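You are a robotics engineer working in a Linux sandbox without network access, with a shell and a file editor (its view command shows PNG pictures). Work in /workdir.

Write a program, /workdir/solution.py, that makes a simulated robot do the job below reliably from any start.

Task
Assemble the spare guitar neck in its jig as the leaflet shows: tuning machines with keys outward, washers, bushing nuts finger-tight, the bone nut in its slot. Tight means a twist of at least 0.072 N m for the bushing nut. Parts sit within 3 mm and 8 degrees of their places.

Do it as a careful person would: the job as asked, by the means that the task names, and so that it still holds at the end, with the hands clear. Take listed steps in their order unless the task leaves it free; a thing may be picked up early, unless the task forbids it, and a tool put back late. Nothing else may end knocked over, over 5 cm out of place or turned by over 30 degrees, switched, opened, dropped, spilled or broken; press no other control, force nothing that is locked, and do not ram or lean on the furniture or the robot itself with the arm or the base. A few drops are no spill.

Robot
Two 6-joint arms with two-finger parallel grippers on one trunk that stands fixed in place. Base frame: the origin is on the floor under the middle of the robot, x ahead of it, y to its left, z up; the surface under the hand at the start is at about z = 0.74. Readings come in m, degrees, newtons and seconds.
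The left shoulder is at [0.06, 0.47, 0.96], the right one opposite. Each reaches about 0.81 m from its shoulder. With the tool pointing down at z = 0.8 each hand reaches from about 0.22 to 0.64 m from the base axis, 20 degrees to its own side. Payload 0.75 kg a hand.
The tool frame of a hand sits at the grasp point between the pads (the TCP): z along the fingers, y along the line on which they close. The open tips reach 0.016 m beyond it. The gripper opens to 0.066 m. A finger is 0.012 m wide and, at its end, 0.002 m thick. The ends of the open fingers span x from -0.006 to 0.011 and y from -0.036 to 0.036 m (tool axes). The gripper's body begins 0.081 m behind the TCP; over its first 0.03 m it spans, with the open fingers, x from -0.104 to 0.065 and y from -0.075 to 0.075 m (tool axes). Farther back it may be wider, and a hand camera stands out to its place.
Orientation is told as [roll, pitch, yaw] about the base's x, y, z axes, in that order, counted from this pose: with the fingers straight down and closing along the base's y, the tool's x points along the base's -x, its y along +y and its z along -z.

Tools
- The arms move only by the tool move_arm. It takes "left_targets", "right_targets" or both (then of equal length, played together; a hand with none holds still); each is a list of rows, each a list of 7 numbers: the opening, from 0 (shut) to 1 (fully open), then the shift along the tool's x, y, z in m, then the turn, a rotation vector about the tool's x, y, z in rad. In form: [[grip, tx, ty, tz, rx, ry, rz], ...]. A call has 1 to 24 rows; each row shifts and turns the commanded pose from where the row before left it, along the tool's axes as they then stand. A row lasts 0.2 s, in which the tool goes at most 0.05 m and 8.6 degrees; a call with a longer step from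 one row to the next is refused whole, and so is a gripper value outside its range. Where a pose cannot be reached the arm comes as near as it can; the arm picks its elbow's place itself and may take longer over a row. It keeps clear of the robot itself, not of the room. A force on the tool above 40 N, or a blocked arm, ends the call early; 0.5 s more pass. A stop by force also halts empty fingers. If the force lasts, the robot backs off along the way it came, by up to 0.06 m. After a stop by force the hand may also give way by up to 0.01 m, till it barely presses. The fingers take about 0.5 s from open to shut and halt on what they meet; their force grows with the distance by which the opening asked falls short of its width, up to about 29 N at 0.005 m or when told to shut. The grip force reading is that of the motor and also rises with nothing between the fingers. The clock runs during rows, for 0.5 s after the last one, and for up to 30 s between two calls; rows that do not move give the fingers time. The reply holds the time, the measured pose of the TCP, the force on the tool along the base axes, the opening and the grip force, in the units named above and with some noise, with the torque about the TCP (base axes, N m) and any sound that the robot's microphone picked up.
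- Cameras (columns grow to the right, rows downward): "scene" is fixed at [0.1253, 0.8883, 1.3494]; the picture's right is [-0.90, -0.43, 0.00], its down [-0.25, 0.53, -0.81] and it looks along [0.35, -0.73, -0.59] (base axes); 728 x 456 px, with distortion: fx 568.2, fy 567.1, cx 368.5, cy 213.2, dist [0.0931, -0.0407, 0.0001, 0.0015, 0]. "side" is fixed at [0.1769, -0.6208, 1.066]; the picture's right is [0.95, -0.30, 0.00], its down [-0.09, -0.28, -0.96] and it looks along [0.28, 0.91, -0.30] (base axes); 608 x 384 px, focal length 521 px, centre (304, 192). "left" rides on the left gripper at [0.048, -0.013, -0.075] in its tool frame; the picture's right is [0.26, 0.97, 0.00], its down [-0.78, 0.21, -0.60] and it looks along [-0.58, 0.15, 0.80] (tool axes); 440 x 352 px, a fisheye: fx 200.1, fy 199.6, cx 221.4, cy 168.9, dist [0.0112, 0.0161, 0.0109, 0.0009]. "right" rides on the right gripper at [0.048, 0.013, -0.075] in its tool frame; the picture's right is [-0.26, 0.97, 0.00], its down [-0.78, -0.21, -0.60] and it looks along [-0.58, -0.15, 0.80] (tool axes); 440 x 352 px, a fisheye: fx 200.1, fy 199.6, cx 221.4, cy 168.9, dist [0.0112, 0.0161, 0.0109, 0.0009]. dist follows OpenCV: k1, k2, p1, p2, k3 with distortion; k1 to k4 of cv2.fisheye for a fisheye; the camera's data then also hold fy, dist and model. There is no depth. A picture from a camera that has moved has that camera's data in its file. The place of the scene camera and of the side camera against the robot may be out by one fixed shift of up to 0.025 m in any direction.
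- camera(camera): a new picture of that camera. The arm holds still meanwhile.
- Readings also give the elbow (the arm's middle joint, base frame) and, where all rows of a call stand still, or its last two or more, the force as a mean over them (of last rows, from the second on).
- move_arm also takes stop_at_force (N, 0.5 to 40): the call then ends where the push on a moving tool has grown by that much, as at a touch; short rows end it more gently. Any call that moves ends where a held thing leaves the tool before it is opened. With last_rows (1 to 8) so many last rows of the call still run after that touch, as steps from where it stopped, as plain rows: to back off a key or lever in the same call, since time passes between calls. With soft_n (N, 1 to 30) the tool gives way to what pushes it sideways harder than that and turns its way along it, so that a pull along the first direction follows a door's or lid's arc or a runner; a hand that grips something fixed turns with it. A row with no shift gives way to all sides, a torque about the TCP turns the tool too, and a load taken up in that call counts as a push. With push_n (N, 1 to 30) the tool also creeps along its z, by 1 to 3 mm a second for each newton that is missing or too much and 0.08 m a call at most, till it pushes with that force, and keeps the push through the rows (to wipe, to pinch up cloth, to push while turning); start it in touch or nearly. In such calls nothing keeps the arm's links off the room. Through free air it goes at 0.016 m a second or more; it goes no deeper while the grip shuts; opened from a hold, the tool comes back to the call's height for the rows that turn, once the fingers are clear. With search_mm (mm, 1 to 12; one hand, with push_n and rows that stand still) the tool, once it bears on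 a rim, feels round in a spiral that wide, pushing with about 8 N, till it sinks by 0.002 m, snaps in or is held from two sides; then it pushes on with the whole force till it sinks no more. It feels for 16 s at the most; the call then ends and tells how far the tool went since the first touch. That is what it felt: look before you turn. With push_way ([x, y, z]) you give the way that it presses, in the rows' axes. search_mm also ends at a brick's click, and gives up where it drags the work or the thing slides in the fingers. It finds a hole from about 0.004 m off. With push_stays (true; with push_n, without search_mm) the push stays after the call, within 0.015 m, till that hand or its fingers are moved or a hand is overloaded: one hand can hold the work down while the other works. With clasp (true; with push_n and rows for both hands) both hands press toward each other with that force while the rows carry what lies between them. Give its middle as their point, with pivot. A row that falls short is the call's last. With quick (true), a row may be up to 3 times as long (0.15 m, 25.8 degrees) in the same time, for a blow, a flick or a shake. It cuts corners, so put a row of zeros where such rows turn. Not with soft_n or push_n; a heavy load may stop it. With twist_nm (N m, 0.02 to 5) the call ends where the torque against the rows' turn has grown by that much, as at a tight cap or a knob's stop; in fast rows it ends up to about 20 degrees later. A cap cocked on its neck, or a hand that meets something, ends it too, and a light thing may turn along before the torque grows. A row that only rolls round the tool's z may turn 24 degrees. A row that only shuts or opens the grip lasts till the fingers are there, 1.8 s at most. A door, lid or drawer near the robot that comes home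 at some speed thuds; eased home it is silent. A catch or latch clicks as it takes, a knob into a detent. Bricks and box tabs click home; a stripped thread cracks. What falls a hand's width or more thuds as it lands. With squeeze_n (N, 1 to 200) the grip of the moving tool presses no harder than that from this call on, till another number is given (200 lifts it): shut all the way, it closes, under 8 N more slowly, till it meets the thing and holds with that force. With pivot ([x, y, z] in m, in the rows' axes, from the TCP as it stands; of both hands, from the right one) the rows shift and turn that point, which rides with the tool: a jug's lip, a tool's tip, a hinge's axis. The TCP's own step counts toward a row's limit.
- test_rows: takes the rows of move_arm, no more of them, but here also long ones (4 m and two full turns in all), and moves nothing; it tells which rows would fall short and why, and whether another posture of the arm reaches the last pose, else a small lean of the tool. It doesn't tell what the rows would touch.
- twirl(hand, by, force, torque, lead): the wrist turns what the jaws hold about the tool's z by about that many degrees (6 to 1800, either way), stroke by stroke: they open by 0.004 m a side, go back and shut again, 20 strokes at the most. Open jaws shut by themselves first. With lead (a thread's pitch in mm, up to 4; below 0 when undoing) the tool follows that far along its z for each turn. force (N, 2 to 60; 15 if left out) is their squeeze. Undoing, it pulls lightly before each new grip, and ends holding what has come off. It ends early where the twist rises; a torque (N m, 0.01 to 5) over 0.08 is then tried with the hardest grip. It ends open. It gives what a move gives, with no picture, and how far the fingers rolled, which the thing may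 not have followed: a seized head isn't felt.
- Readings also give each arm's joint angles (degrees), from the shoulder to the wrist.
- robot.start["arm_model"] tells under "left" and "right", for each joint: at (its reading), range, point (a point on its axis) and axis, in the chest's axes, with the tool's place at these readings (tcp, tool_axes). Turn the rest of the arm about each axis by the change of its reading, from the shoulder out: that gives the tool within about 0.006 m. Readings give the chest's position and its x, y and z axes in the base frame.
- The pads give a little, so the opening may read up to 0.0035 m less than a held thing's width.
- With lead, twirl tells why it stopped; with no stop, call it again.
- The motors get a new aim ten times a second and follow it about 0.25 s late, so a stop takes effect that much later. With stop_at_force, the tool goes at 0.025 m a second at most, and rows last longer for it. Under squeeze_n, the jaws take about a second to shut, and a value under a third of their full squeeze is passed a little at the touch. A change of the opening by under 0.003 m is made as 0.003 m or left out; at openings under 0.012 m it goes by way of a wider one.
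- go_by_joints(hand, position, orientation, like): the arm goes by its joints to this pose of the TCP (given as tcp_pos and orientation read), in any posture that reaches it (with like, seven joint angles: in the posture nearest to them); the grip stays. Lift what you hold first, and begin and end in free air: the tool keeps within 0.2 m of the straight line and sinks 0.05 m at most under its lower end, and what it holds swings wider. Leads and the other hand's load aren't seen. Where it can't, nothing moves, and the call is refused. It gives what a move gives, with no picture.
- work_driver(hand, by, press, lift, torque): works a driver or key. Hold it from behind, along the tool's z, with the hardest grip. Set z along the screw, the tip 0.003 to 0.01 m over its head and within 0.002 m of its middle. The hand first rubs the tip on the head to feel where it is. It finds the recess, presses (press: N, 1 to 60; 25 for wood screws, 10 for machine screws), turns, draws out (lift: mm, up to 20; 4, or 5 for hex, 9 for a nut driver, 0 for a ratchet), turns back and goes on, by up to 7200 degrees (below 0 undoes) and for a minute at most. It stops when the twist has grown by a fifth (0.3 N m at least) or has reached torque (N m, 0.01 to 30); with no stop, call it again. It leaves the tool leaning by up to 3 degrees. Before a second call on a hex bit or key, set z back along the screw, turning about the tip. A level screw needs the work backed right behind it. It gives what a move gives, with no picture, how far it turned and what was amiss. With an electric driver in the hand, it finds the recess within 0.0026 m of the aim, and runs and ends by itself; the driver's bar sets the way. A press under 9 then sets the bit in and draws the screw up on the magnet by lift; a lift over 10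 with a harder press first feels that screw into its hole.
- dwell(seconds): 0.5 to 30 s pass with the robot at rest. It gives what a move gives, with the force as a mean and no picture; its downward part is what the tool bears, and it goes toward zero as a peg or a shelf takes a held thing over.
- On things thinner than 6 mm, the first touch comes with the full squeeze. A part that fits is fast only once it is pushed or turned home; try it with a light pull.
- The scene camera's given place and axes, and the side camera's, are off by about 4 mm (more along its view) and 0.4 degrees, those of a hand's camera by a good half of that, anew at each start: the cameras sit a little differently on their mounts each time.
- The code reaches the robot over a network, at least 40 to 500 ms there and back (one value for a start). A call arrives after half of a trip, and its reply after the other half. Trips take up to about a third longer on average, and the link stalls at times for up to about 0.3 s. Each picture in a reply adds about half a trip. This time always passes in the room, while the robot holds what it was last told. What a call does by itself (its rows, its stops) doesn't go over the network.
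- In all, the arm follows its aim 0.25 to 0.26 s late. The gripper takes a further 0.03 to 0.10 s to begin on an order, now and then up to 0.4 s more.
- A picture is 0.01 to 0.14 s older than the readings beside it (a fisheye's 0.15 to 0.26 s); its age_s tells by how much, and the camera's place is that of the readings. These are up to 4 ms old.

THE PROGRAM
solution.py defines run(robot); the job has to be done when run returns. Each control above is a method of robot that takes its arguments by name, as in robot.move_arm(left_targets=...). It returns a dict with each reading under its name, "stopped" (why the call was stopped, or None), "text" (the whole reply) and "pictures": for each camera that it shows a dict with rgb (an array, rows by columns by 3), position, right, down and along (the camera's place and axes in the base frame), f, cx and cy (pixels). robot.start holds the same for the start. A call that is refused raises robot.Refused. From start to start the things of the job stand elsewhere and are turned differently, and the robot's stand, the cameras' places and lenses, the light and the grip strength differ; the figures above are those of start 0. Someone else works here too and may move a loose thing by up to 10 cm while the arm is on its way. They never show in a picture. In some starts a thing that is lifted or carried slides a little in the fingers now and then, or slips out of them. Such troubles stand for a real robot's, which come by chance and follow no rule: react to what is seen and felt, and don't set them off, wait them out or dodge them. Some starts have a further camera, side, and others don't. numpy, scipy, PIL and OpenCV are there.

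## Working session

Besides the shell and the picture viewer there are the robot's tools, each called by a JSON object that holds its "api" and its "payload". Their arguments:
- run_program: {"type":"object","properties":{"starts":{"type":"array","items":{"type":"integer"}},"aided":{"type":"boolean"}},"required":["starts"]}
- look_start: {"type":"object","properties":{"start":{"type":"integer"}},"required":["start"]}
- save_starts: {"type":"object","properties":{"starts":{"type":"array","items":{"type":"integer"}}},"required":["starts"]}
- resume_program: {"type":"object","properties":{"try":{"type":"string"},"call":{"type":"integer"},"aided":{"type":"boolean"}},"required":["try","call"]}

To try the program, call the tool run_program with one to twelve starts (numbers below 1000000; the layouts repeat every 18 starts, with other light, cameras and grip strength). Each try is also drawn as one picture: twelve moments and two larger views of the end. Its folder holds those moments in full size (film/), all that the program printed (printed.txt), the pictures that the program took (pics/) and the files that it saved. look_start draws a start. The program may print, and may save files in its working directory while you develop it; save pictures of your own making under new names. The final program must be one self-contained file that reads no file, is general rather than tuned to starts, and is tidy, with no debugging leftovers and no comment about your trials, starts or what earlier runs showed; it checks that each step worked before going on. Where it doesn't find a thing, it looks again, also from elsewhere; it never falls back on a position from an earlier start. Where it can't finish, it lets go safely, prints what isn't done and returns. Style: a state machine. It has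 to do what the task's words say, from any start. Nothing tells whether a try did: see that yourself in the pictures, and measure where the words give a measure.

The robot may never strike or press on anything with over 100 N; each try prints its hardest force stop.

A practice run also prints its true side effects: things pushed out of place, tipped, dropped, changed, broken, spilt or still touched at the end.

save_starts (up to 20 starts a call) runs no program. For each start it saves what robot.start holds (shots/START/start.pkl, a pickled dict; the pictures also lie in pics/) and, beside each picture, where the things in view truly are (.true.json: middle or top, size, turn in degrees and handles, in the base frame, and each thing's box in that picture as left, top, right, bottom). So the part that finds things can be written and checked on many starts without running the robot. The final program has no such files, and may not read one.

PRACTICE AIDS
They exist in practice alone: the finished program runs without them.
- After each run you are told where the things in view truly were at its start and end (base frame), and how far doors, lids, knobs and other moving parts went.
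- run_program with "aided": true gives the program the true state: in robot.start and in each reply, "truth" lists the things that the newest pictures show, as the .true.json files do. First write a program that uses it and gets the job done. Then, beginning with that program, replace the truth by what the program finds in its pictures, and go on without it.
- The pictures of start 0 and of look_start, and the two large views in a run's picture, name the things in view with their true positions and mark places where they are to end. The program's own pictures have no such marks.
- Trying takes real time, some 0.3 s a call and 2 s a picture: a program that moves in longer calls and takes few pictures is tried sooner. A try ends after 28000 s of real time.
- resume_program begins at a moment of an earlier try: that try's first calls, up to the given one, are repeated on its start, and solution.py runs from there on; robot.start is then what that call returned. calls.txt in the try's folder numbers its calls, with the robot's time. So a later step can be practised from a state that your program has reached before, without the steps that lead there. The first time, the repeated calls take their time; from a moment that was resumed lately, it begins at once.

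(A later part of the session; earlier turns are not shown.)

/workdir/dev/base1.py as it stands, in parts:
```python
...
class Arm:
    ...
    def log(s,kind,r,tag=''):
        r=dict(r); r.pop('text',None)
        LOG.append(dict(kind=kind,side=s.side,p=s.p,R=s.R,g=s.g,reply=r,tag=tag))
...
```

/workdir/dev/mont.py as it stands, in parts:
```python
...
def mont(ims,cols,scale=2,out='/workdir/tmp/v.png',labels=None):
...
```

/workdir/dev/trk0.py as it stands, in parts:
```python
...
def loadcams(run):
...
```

```bash
cd /workdir; cat dev/cam0.py dev/trk0.py dev/mont.py dev/kfit.py; ls runs/007_start0/pics | head -80; cat runs/007_start0/printed.txt | head -40
```

```text
import numpy as np, cv2, pickle, json, glob
class Cam:
    def __init__(s,p):
        s.t=np.array(p['position'],float); R=np.array([p['right'],p['down'],p['along']],float).T
        u,_,v=np.linalg.svd(R); s.R=u@v
        s.f=p['f']; s.fy=p.get('fy',p['f']); s.cx=p['cx']; s.cy=p['cy']; s.d=np.array(p.get('dist',[0,0,0,0,0.]),float); s.fish=p.get('model')=='fisheye'
        s.img=p['rgb'][...,::-1].copy()
    def proj(s,P,R=None,t=None):
        R=s.R if R is None else R; t=s.t if t is None else t
        X=(np.asarray(P,float)-t)@R
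        x,y,z=X[...,0],X[...,1],X[...,2]
        if s.fish:
            r=np.hypot(x,y)+1e-12; th=np.arctan2(r,z); t2=th*th; k=s.d
            sc=th*(1+t2*(k[0]+t2*(k[1]+t2*(k[2]+t2*k[3]))))/r
            return np.stack([s.f*x*sc+s.cx,s.fy*y*sc+s.cy],-1)
        x=x/z;y=y/z;r2=x*x+y*y;k1,k2,p1,p2,k3=s.d
        g=1+r2*(k1+r2*(k2+r2*k3))
        return np.stack([s.f*(x*g+2*p1*x*y+p2*(r2+2*x*x))+s.cx,s.fy*(y*g+p1*(r2+2*y*y)+2*p2*x*y)+s.cy],-1)
    def ray(s,uv):
        uv=np.asarray(uv,float); x=(uv[...,0]-s.cx)/s.f; y=(uv[...,1]-s.cy)/s.fy
        if s.fish:
            rd=np.hypot(x,y)+1e-12; th=rd.copy(); k=s.d
            for i in range(12):
                t2=th*th; th=rd/(1+t2*(k[0]+t2*(k[1]+t2*(k[2]+t2*k[3]))))
            d=np.stack([np.sin(th)*x/rd,np.sin(th)*y/rd,np.cos(th)],-1)
        else:
            xx,yy=x.copy(),y.copy();k1,k2,p1,p2,k3=s.d
            for i in range(12):
                r2=xx*xx+yy*yy; g=1+r2*(k1+r2*(k2+r2*k3)); xx,yy=(x-2*p1*xx*yy-p2*(r2+2*xx*xx))/g,(y-p1*(r2+2*yy*yy)-2*p2*xx*yy)/g
            d=np.stack([xx,yy,np.ones_like(xx)],-1); d/=np.linalg.norm(d,axis=-1,keepdims=True)
        return d@s.R.T
    def hit(s,uv,z):
        d=s.ray(uv); return s.t+d*((z-s.t[2])/d[...,2])[...,None]
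    def ortho(s,x0,x1,y0,y1,z,res=0.0005,grid=0):
        # rows: x increasing downwards, cols: y increasing to the right
        X,Y=np.meshgrid(np.arange(x0,x1,res),np.arange(y0,y1,res),indexing='ij')
        uv=s.proj(np.stack([X,Y,np.full_like(X,z)],-1)).astype(np.float32)
        o=cv2.remap(s.img,uv[...,0],uv[...,1],cv2.INTER_CUBIC)
        if grid:
            for x in np.arange(np.ceil(x0/grid)*grid,x1,grid):
                r=int(round((x-x0)/res)); o[r:r+1,::4]=(0,0,255); cv2.putText(o,'%.0f'%(x*1000),(0,r),0,0.4,(0,255,255))
            for y in np.arange(np.ceil(y0/grid)*grid,y1,grid):
                c=int(round((y-y0)/res)); o[::4,c:c+1]=(0,0,255); cv2.putText(o,'%.0f'%(y*1000),(c,10),0,0.4,(0,255,255))
        return o
def start(s): return pickle.load(open(f'/workdir/shots/{s}/start.pkl','rb'))
def truth(s,c='scene'): return json.load(open(f'/workdir/shots/{s}/pics/000_{c}.true.json'))['things']
import numpy as np, cv2
from scipy.spatial.transform import Rotation as Rot
from cam0 import Cam
COLOUR={'table':(215,205,180),'jig':(135,90,60),'board':(180,120,65),'blue':(58,84,138),'maple':(238,192,118),'fret':(78,52,46),'green':(36,92,52),'dark':(60,52,48),'plank':(125,85,45)}
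LC={k:np.log(np.array(v[::-1],float)+8) for k,v in COLOUR.items()}
def rect(x0,x1,y0,y1): return np.array([[x0,y0],[x1,y0],[x1,y1],[x0,y1]],float)
class Model:
    """prisms: (poly ccw, z0, z1, mat, use_edges); pits: (poly, ztop, zfloor, host prism idx, mat)"""
    def __init__(s,prisms,pits):
        s.prisms=prisms; s.pits=pits; A=[];B=[];own=[]
        for k,(P,z0,z1,m,use) in enumerate(prisms):
            Q=np.roll(P,-1,0)
            for i,(a,b) in enumerate(zip(P,Q)):
                if 't' in use: A.append([*a,z1]);B.append([*b,z1]);own.append((k,'t',i))
                if 'b' in use: A.append([*a,z0]);B.append([*b,z0]);own.append((k,'b',i))
                if 'v' in use: A.append([*a,z0]);B.append([*a,z1]);own.append((k,'v',i))
        for k,(P,z1,z0,h,m) in enumerate(pits):
            Q=np.roll(P,-1,0)
            for i,(a,b) in enumerate(zip(P,Q)):
                A.append([*a,z1]);B.append([*b,z1]);own.append((100+k,'t',i))
                if m=='blue': A.append([*a,z0]);B.append([*b,z0]);own.append((100+k,'b',i))
        s.A=np.array(A);s.B=np.array(B);s.own=own
    def cast(s,o,d):
        n=len(d); best=np.full(n,np.inf); fid=np.full(n,-1); col=np.tile(LC['dark'],(n,1))
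        def slabs(P,z0,z1):
            e=np.roll(P,-1,0)-P; N=np.c_[e[:,1],-e[:,0],np.zeros(len(P))]; c=(N[:,:2]*P).sum(1)
            N=np.r_[[[0,0,1],[0,0,-1]],N]; c=np.r_[z1,-z0,c]
            den=d@N.T; den[np.abs(den)<1e-15]=1e-15; t=(c-N@o)/den
            tin=np.where(den<0,t,-np.inf); tout=np.where(den>0,t,np.inf)
            return tin.max(1),tin.argmax(1),tout.min(1),tout.argmin(1)
        for k,(P,z0,z1,m,use) in enumerate(s.prisms):
            a,ia,b,ib=slabs(P,z0,z1); h=(a<b)&(a>0)&(a<best)
            best[h]=a[h]; fid[h]=k*32+ia[h]; col[h]=LC[m]-0.45*(ia[h]>0)[:,None]
        for k,(P,z1,z0,host,m) in enumerate(s.pits):
            a,ia,b,ib=slabs(P,z0,z1); h=(a<b)&(ia==0)&(fid==host*32)
            fid[h]=(100+k)*32+(ib[h] if m=='blue' else 0); col[h]=LC[m]-(0.2+0.6*(ib[h]>1))[:,None]
        return fid,col,best
    def samples(s,cam,mask,spacing=5,clear=3.0):
        L=np.linalg.norm(s.B-s.A,axis=1); n=np.ceil(L/0.001).astype(int)
        e=np.repeat(np.arange(len(L)),n); f=np.concatenate([(np.arange(k)+.5)/k for k in n])
        P=s.A[e]+(s.B-s.A)[e]*f[:,None]; uv=cam.proj(P); T=cam.proj(P+((s.B-s.A)/L[:,None])[e]*1e-4)-uv
        ln=np.linalg.norm(T,axis=1)+1e-9; H,W=mask.shape
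        cum=np.floor(np.cumsum(np.minimum(ln*10*(L/n)[e]/0.001,spacing))/spacing); keep=np.r_[True,np.diff(cum)>0]
        keep&=(uv[:,0]>4)&(uv[:,0]<W-5)&(uv[:,1]>4)&(uv[:,1]<H-5)&(((P-cam.t)@cam.R[:,2])>0.01)
        keep[keep]=mask[uv[keep,1].astype(int),uv[keep,0].astype(int)]
        e,f,P,uv=e[keep],f[keep],P[keep],uv[keep]; T=T[keep]/ln[keep,None]; N=np.c_[-T[:,1],T[:,0]]
        offs=np.array([-clear,-clear/2,-.15,.15,clear/2,clear])
        fid,col,dist=s.cast(cam.t,cam.ray((uv[:,None]+offs[None,:,None]*N[:,None]).reshape(-1,2)))
        fid=fid.reshape(-1,6); col=col.reshape(-1,6,3)
        ok=(fid[:,0]==fid[:,2])&(fid[:,1]==fid[:,2])&(fid[:,3]==fid[:,5])&(fid[:,3]==fid[:,4])&(fid[:,2]!=fid[:,3])&(np.abs(col[:,1]-col[:,4]).max(1)>0.1)
        ok&=np.abs(dist.reshape(-1,6)[:,2:4].min(1)-np.linalg.norm(P-cam.t,axis=1))<0.005
        return dict(e=e[ok],f=f[ok],P=P[ok],uv=uv[ok],N=N[ok],ca=col[ok,1],cb=col[ok,4])
def white(img):
    p=img[::3,::3].reshape(-1,3).astype(float)+8; l=np.log(p); u=l[:,2]-l[:,0]; L=l.mean(1)
    m=(L>np.percentile(L,60))&(u>-0.1)&(u<0.42)&(p.max(1)<258)
    if m.sum()<100: return np.zeros(3)
    m&=(u>=np.percentile(u[m],30))&(L>=np.percentile(L[m],30))
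    return np.median(l[m],0)-LC['table']
def profile(cam,S,rng):
    step=0.5; s=np.arange(-rng-3,rng+3.01,step); T=np.c_[S['N'][:,1],-S['N'][:,0]]
    im=cam.img.astype(np.float32); pr=0
    for t in (-1.5,0,1.5):
        q=(S['uv'][:,None]+s[None,:,None]*S['N'][:,None]+t*T[:,None]).astype(np.float32)
        pr=pr+cv2.remap(im,q[...,0],q[...,1],cv2.INTER_CUBIC,borderMode=cv2.BORDER_REPLICATE)/3
    pr=np.maximum(pr,0); lg=np.log(pr+8)-cam.wb
    m=len(s); sl=lambda a,k:a[:,6+k:m-6+k]
    a=(sl(lg,-5)+sl(lg,-4)+sl(lg,-3))/3; b=(sl(lg,5)+sl(lg,4)+sl(lg,3))/3
    def miss(x,c):
        d=x-c[:,None]; l=d.mean(2); return ((d-l[...,None])**2).sum(2)/0.16**2+(l/0.55)**2
    void=lambda c:(np.abs(c-LC['dark']).max(1)<0.9)&(np.abs((c-LC['dark']).std(1))<1e-6)
    pl=np.exp(-0.25*(miss(a,S['ca'])*np.where(void(S['ca']),.4,1)[:,None]+miss(b,S['cb'])*np.where(void(S['cb']),.4,1)[:,None]))
    d=S['cb']-S['ca']; dl=np.exp(S['cb'])-np.exp(S['ca']); dl/=np.linalg.norm(dl,axis=1,keepdims=True); nd=np.linalg.norm(d,axis=1)
    g=(((sl(pr,2)+sl(pr,1)-sl(pr,-1)-sl(pr,-2))/2)*dl[:,None]).sum(2)
    c=((b-a)*d[:,None]).sum(2)/nd[:,None]**2
    return s[6:m-6],g,pl*np.clip(c/0.6,0,1)
def matches(cam,S,rng):
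    s,g,q=profile(cam,S,rng)
    pk=(g[:,1:-1]>g[:,:-2])&(g[:,1:-1]>=g[:,2:])&(g[:,1:-1]>4)
    sc=np.where(pk,q[:,1:-1]*np.sqrt(np.maximum(g[:,1:-1],0))*np.exp(-0.5*(s[1:-1]/(rng*.8))**2),0)
    k=sc.argmax(1)+1; i=np.arange(len(k)); y0,y1,y2=g[i,k-1],g[i,k],g[i,k+1]
    off=s[k]+0.25*(y0-y2)/np.minimum(y0-2*y1+y2,-1e-6)
    w=np.where((sc.max(1)>0)&(q[i,k]>0.12),np.minimum(1,q[i,k]*2)*np.clip(y1/25,0.1,1),0)
    return off,w
def jac(cam,P,N,piv):
    J=np.empty((len(P),6)); u0=cam.proj(P)
    for k in range(6):
        d=np.zeros(3); d[k%3]=1e-5
        Q=P-d if k<3 else P-np.cross(d,P-piv)
        J[:,k]=((cam.proj(Q)-u0)*N).sum(1)/1e-5
    return J
def apply(cam,x):
    cam.t=cam.t+x[:3]; cam.R=Rot.from_rotvec(x[3:]).as_matrix()@cam.R
def track(cam,M,mask,ranges=(30,20,12,6,3,2.5),sp=0.008,sr=0.06):
    if not hasattr(cam,'wb'): cam.wb=white(cam.img)
    tot=np.zeros(6); W0=np.r_[[1/sp**2]*3,[1/sr**2]*3]
    for rng in ranges:
        S=M.samples(cam,mask,clear=3.0)
        if len(S['P'])<10: return None
        off,w=matches(cam,S,rng); J=jac(cam,S['P'],S['N'],cam.t); x=np.zeros(6)
        for c in np.geomspace(rng,max(0.5,rng/6),8):
            r=off-J@x; ww=w/(1+(r/c)**2)**2/max(0.5,c)**2
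            Hm=J.T@(J*ww[:,None])+np.diag(W0); x=np.linalg.solve(Hm,J.T@(ww*off)-W0*tot)
        apply(cam,x); tot+=x
    r=off-J@x; S.update(off=off,w=w,r=r,H=Hm,tot=tot); return S
def fingermask(img,side):
    g=cv2.GaussianBlur(img,(0,0),1.5).astype(int); H,W=g.shape[:2]; Y,X=np.mgrid[:H,:W]
    m=(np.hypot(X-221.4,Y-168.9)<222).astype(np.uint8)
    polys=[[(155,136),(170,152),(150,320),(130,352),(0,352),(0,212),(60,200)],[(284,105),(440,128),(440,352),(380,352),(350,290),(283,130)]]
    for p in polys:
        p=np.array(p)
        if side=='left': p[:,0]=442-p[:,0]
        cv2.fillPoly(m,[p],0)
    return m>0
def draw(cam,S,scale=2):
    im=cv2.resize(cam.img,None,fx=scale,fy=scale,interpolation=cv2.INTER_CUBIC)
    if S is None: return im
    for p,w,r in zip(cam.proj(S['P']),S['w'],S['r']):
        cv2.circle(im,tuple(((p+.5)*scale*16-8).astype(int)),16,(0,255,0) if w>0 and abs(r)<0.8 else (0,0,255) if w>0 else (255,0,255),-1,cv2.LINE_AA,4)
    return im
D0=dict(tx=299,ty=596,tx1=1000,bx=383,bw=40,by0=-135,by1=155,bz=748,jx=518,jw=42,jy0=-107,jy1=557,jz=750,pw=40,py0=-92,py1=35,pz=759,kx=23,ky=-28,kp=40,kw=10.5,kd=3,
 gy0=490,gy1=540,gw=38,gz=768,ww=30,wz=782,wy0=492,wy1=540,
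 nx=633,hz0=762,hz=776,hw=39,hy0=-115.5,hy1=-110,hw1=24,hy2=-95,hy3=32,hy4=62,hw4=22,hw0=6,hr=4.5,ox=23,oy=-28,op=40,fz=786,fy0=72,fy1=545.5,fw0=21.5,fw1=28,fz0=781)
def build(D,neck=True):
    d=type('d',(),{k:v/1000 for k,v in D.items()})
    pr=[(rect(d.tx,d.tx1,-1.5,d.ty),.71,.74,'table','t'),(rect(d.bx-d.bw,d.bx+d.bw,d.by0,d.by1),.74,d.bz,'board','tbv'),(rect(d.jx-d.jw,d.jx+d.jw,d.jy0,d.jy1),.74,d.jz,'jig','tbv'),
        (rect(d.jx-d.pw,d.jx+d.pw,d.py0,d.py1),d.jz,d.pz,'blue','tbv'),(rect(d.jx-d.gw,d.jx+d.gw,d.gy0,d.gy1),d.jz,d.gz,'green','tbv'),
        (rect(d.jx-d.gw,d.jx-d.ww,d.wy0,d.wy1),d.gz,d.wz,'jig','tbv'),(rect(d.jx+d.ww,d.jx+d.gw,d.wy0,d.wy1),d.gz,d.wz,'jig','tbv')]
    pits=[(rect(d.jx+s*d.kx-d.kw,d.jx+s*d.kx+d.kw,d.ky+k*d.kp-d.kw,d.ky+k*d.kp+d.kw),d.pz,d.pz-d.kd,3,'blue') for s in(-1,1) for k in(-1,0,1)]
    if neck:
        half=[(d.hw1,d.hy1),(d.hw,d.hy2),(d.hw,d.hy3),(d.hw4,d.hy4)]
        pr.append((np.array([(d.nx,d.hy0)]+[(d.nx+x,y) for x,y in half]+[(d.nx-x,y) for x,y in half[::-1]]),d.hz0,d.hz,'maple','tb'))
        F=np.array([(d.nx+d.fw0,d.fy0),(d.nx+d.fw1,d.fy1),(d.nx-d.fw1,d.fy1),(d.nx-d.fw0,d.fy0)])
        pr.append((F,d.fz0,d.fz,'fret','t')); pr.append((F,.768,d.fz0,'maple',''))
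        pr+=[(rect(.600,.666,.035,.062),.74,.762,'green',''),(rect(.600,.666,.485,.515),.74,.762,'green',''),(rect(.612,.654,.06,.49),.74,.746,'plank','')]
        pr.append((rect(.76,.77,-.03,.43),.74,1.0,'table',''))
        a=np.arange(12)*np.pi/6
        pits+=[(np.c_[d.nx+s*d.ox+d.hr*np.cos(a)/0.977,d.oy+k*d.op+d.hr*np.sin(a)/0.977],d.hz,d.hz0,7,'dark') for s in(-1,1) for k in(-1,0,1)]
    return Model(pr,pits)
def loadcams(run):
    import pickle
    out=[]
    for e in pickle.load(open(f'/workdir/runs/{run}/log.pkl','rb')):
        if e['kind']=='cam':
            n,p=list(e['reply']['pictures'].items())[0]
            if n in('left','right'):
                c=Cam(p); c.side=n; c.e=e; c.R0=c.R.copy(); c.t0=c.t.copy(); c.mask=fingermask(c.img,n); c.run=run; out.append(c)
    return out
import sys,cv2,numpy as np
def mont(ims,cols,scale=2,out='/workdir/tmp/v.png',labels=None):
    ims=[cv2.imread(i) if isinstance(i,str) else i for i in ims]
    ims=[cv2.resize(i,None,fx=scale,fy=scale,interpolation=cv2.INTER_CUBIC) if scale!=1 else i.copy() for i in ims]
    ims=[cv2.cvtColor(i,cv2.COLOR_GRAY2BGR) if i.ndim==2 else i for i in ims]
    h=max(i.shape[0] for i in ims); w=max(i.shape[1] for i in ims)
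    rows=(len(ims)+cols-1)//cols
    M=np.zeros((rows*h,cols*w,3),np.uint8)
    for k,i in enumerate(ims):
        if labels: cv2.putText(i,str(labels[k]),(3,14),0,0.5,(0,255,255),1)
        M[k//cols*h:k//cols*h+i.shape[0],k%cols*w:k%cols*w+i.shape[1]]=i
    cv2.imwrite(out,M)
if __name__=='__main__':
    fs=sys.argv[3:]
    mont(fs,int(sys.argv[1]),float(sys.argv[2]),labels=[f.split('/')[-1] for f in fs])
from trk0 import *; from kin0 import *; import pickle
from scipy.optimize import least_squares
np.set_printoptions(precision=2,suppress=True,linewidth=200)
def mount(side):
    s=SG[side]; R=np.array([[-.26*s,.97,0],[-.78,-.21*s,-.60],[-.58,-.15*s,.80]]).T; u,_,v=np.linalg.svd(R); return np.array([.048,.013*s,-.075]),u@v
def levers(side,q):
    p,R,e,w=fk(side,q,True); S=sh(side); A=Rz(q[0]); B=A@Ry(q[1]+q[2]); ax=[A[:,2],A[:,1],A[:,1],B[:,2],(B@Rz(q[3]))[:,1],R[:,2]]; org=[S,S,e,w,w,w]
    ms=[(0.8,S+0.65*(e-S),1),(0.75,e+0.55*(w-e),2),(0.9,w+R@[-0.01,0,0.08],5)]
    return np.array([sum(np.cross(c-org[j],[0,0,-9.81*m])@ax[j] for m,c,k in ms if k>=j) for j in range(6)])
def fit(C,terms,show=False):
    side=C[0].side; tm,Rm=mount(side)
    for c in C:
        if not hasattr(c,'q'): c.q=qfine(side,c.e['reply']); c.tau=levers(side,c.q); c.qc=ik(side,c.e['p'],c.e['R'])
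    names=['off','mt','mr','bt','br']+terms; sizes={'mt':3,'mr':3,'bt':3,'br':3,'len':3}; sig={'off':.03,'mt':.003,'mr':.01,'bt':.003,'br':.003,'grav':.02,'sin':.02,'cos':.02,'sin2':.01,'cos2':.01,'back':.01,'gsign':.01,'len':.003,'lin':.02}
    sl={};k=0
    for n in names: sl[n]=slice(k,k+sizes.get(n,6)); k+=sizes.get(n,6)
    sg=np.concatenate([[sig[n]]*sizes.get(n,6) for n in names])
    def res(x,c):
        q=c.q+x[sl['off']]
        for n,f in dict(grav=c.tau,sin=np.sin(c.q),cos=np.cos(c.q),sin2=np.sin(2*c.q),cos2=np.cos(2*c.q),gsign=np.tanh(c.tau/0.1),lin=c.q,back=np.tanh((c.q-c.qc-np.radians([0,1.25,.5,0,.3,0]))/0.002)).items():
            if n in sl: q=q+x[sl[n]]*f
        p,R,e,w=fk(side,q,True)
        if 'len' in sl: l=x[sl['len']]; p=p+l[0]*(e-sh(side))/.3+l[1]*(w-e)/.3+l[2]*(p-w)/.2
        B=Rot.from_rotvec(x[sl['br']]).as_matrix(); t=B@(p+R@(tm+x[sl['mt']])-sh(side))+sh(side)+x[sl['bt']]; Rc=B@R@Rot.from_rotvec(x[sl['mr']]).as_matrix()@Rm
        return np.r_[c.t-t,Rot.from_matrix(c.R@Rc.T).as_rotvec()]
    Ws=[np.linalg.cholesky(np.linalg.inv(np.linalg.inv(c.S['H'])*4+np.diag([4e-4**2]*3+[2e-3**2]*3))).T for c in C]
    r=least_squares(lambda x:np.concatenate([W@res(x,c) for W,c in zip(Ws,C)]+[x/sg]),np.zeros(k),x_scale=sg,loss='soft_l1',f_scale=2)
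    Rs=np.array([res(r.x,c) for c in C])*([1000]*3+[57.3]*3)
    print(C[0].run,side,terms,'cost %.0f'%r.cost,'med',np.median(abs(Rs),0)*1.48)
    if show:
        for n in names: print('    ',n,r.x[sl[n]]*(1000 if n in('mt','bt','len') else 57.3))
    return Rs
if __name__=='__main__':
    D,C=pickle.load(open('../tmp/ba.pkl','rb'))
    for run in ['006_start0','006_start20']:
        for side in ['right','left']:
            Cs=[c for c in C if c.run==run and c.side==side]
            for terms in [[],['grav'],['grav','gsign'],['grav','back'],['grav','lin'],['grav','sin','cos']]: fit(Cs,terms,show=terms==['grav'])
000_left.json
000_left.png
000_right.json
000_right.png
000_scene.json
000_scene.png
000_side.json
000_side.png
012_right.json
012_right.png
014_right.json
014_right.png
017_right.json
017_right.png
019_right.json
019_right.png
022_right.json
022_right.png
024_right.json
024_right.png
027_right.json
027_right.png
032_right.json
032_right.png
035_right.json
035_right.png
037_right.json
037_right.png
040_right.json
040_right.png
042_right.json
042_right.png
044_right.json
044_right.png
047_right.json
047_right.png
050_right.json
050_right.png
053_right.json
053_right.png
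055_right.json
055_right.png
057_right.json
057_right.png
061_left.json
061_left.png
064_left.json
064_left.png
068_left.json
068_left.png
072_left.json
072_left.png
076_left.json
076_left.png
078_left.json
078_left.png
081_left.json
081_left.png
083_left.json
083_left.png
086_left.json
086_left.png
088_left.json
088_left.png
091_left.json
091_left.png
093_left.json
093_left.png
096_left.json
096_left.png
098_left.json
098_left.png
100_left.json
100_left.png
103_left.json
103_left.png
105_left.json
105_left.png
109_left.json
109_left.png
1 0.0659 0.1
0.8 0.0529 0.1
0.6 0.04 0.0
0.45 0.03 0.0
0.3 0.02 0.0
0.15 0.01 0.0
0 0.0 22.7
```

```bash
cd /workdir; P=runs/007_start0/pics; python3 dev/mont.py 3 1.4 $P/012_right.png $P/017_right.png $P/019_right.png $P/022_right.png $P/024_right.png $P/027_right.png; python3 - <<'E'
import pickle,numpy as np
L=pickle.load(open('/workdir/runs/007_start0/log.pkl','rb'))
for i,e in enumerate(L):
    r=e['reply']
    if r.get('stopped') and e['kind']=='move': print(i,e['side'],e['p'],r['stopped'],r[e['side']+'_tcp_pos'],r[e['side']+'_orientation'],r[e['side']+'_ft_force'])
E
```

```text
25 right [ 0.39  -0.1    0.795] stopped in row 14 (right hand): the force on the tool passed its limit at 43 N (the readings are from after the stop); the commanded pose is now the measured one [0.3613, -0.1108, 0.7738] [19.2, -20.3, 66.6] [-3.4, -2.4, 1.8]
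31 right [ 0.4   -0.03   0.795] stopped in row 5 (right hand): the force on the tool passed its limit at 46 N (the readings are from after the stop); the commanded pose is now the measured one [0.3756, -0.1011, 0.7651] [-2.7, -4.0, 24.6] [2.2, 0.7, 5.3]
33 right [4.60000000e-01 2.77555756e-17 7.90000000e-01] stopped in row 3 (right hand): the force on the tool passed its limit at 45 N (the readings are from after the stop); the commanded pose is now the measured one [0.3786, -0.1005, 0.7659] [-3.6, -2.1, 27.2] [1.8, 0.6, 4.6]
```

View /workdir/tmp/v.png

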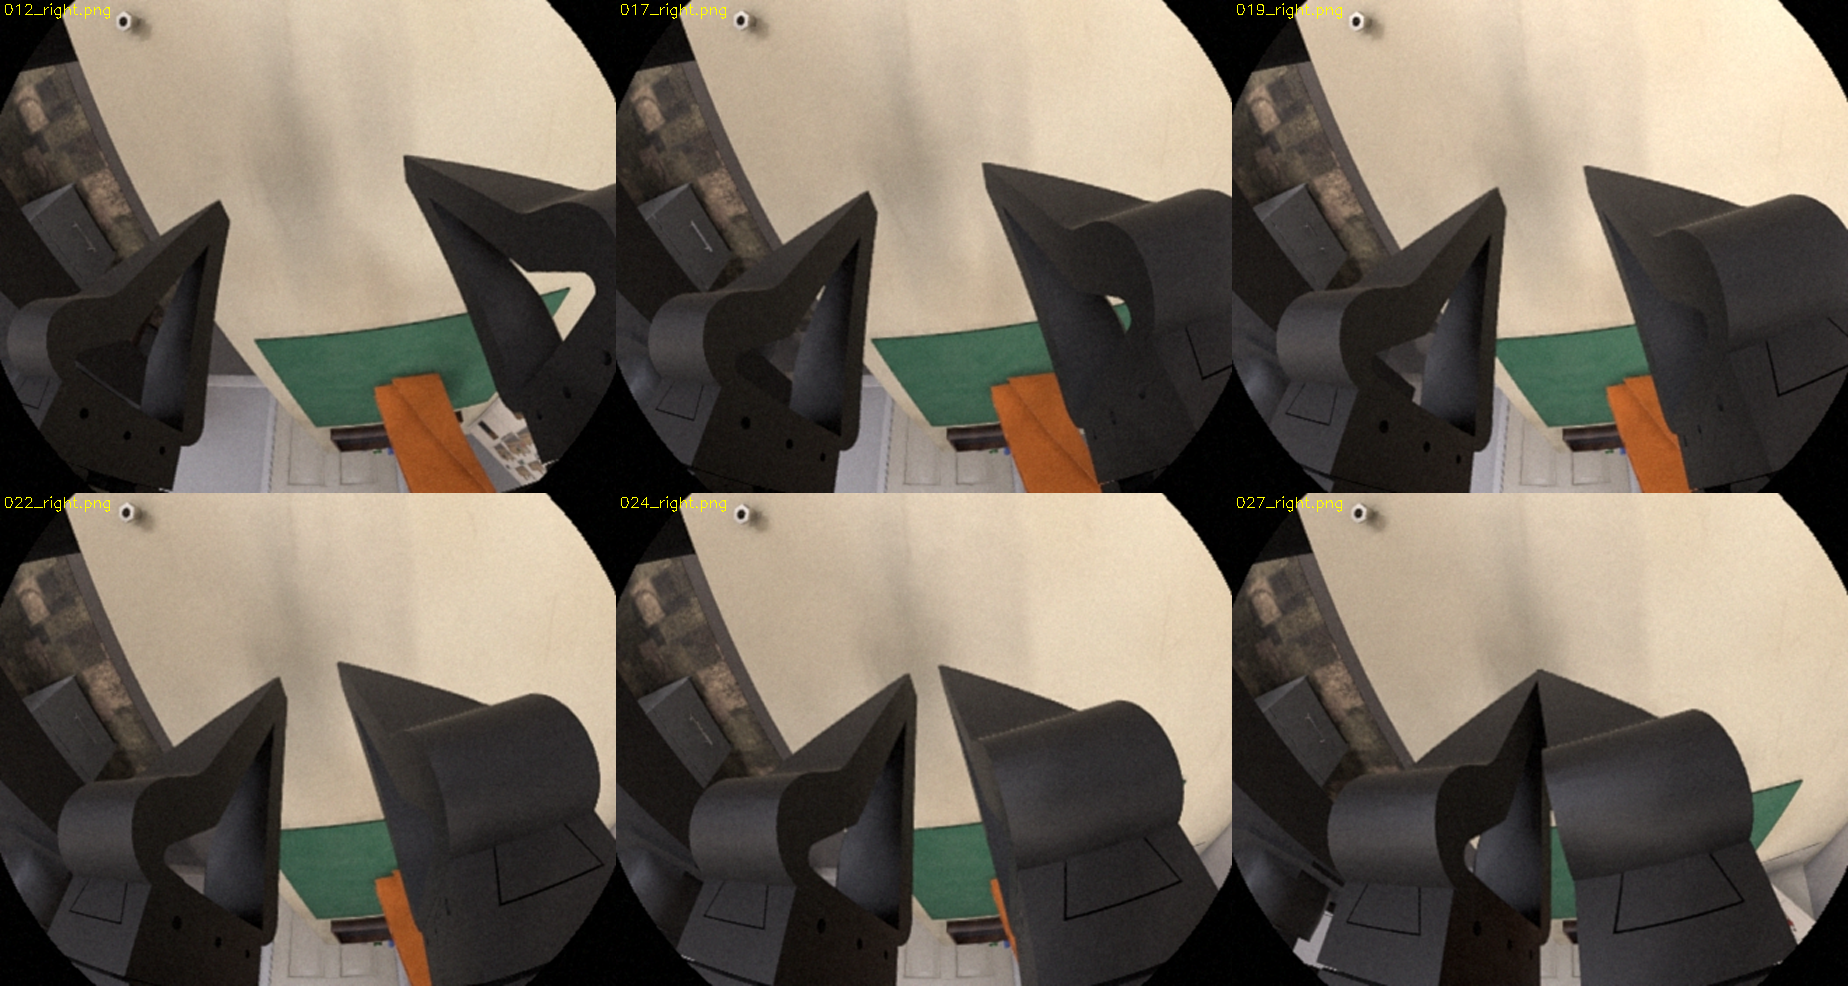

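```bash
cd /workdir; P=runs/007_start0/pics; ls $P | tail -12; python3 dev/mont.py 3 1.4 $P/105_left.png $P/109_left.png $P/111_left.png $P/114_left.png $P/11[5-9]_*.png $P/12*png 2>&1 | tail -1; python3 - <<'E'
import sys; sys.path.insert(0,'/workdir/dev')
from trk0 import *; from mont import mont
C=loadcams('007_start0'); O=[c for c in C if c.e['tag']=='o']
import pickle
L=pickle.load(open('/workdir/runs/007_start0/log.pkl','rb'))
ims=[c.img for c in O]
for e in L[-2:]:
    ims.append(cv2.resize(list(e['reply']['pictures'].values())[0]['rgb'][...,::-1],(440,276)))
mont(ims,3,1.5)
mont([c.img for c in C if c.e['tag']=='s' and c.side=='right'],4,1.1,out='/workdir/tmp/v2.png')
mont([c.img for c in C if c.e['tag']=='s' and c.side=='left'][:12],4,1.1,out='/workdir/tmp/v3.png')
E
```

```text
109_left.json
109_left.png
111_left.json
111_left.png
114_left.json
114_left.png
117_left.json
117_left.png
118_side.json
118_side.png
119_scene.json
119_scene.png
```

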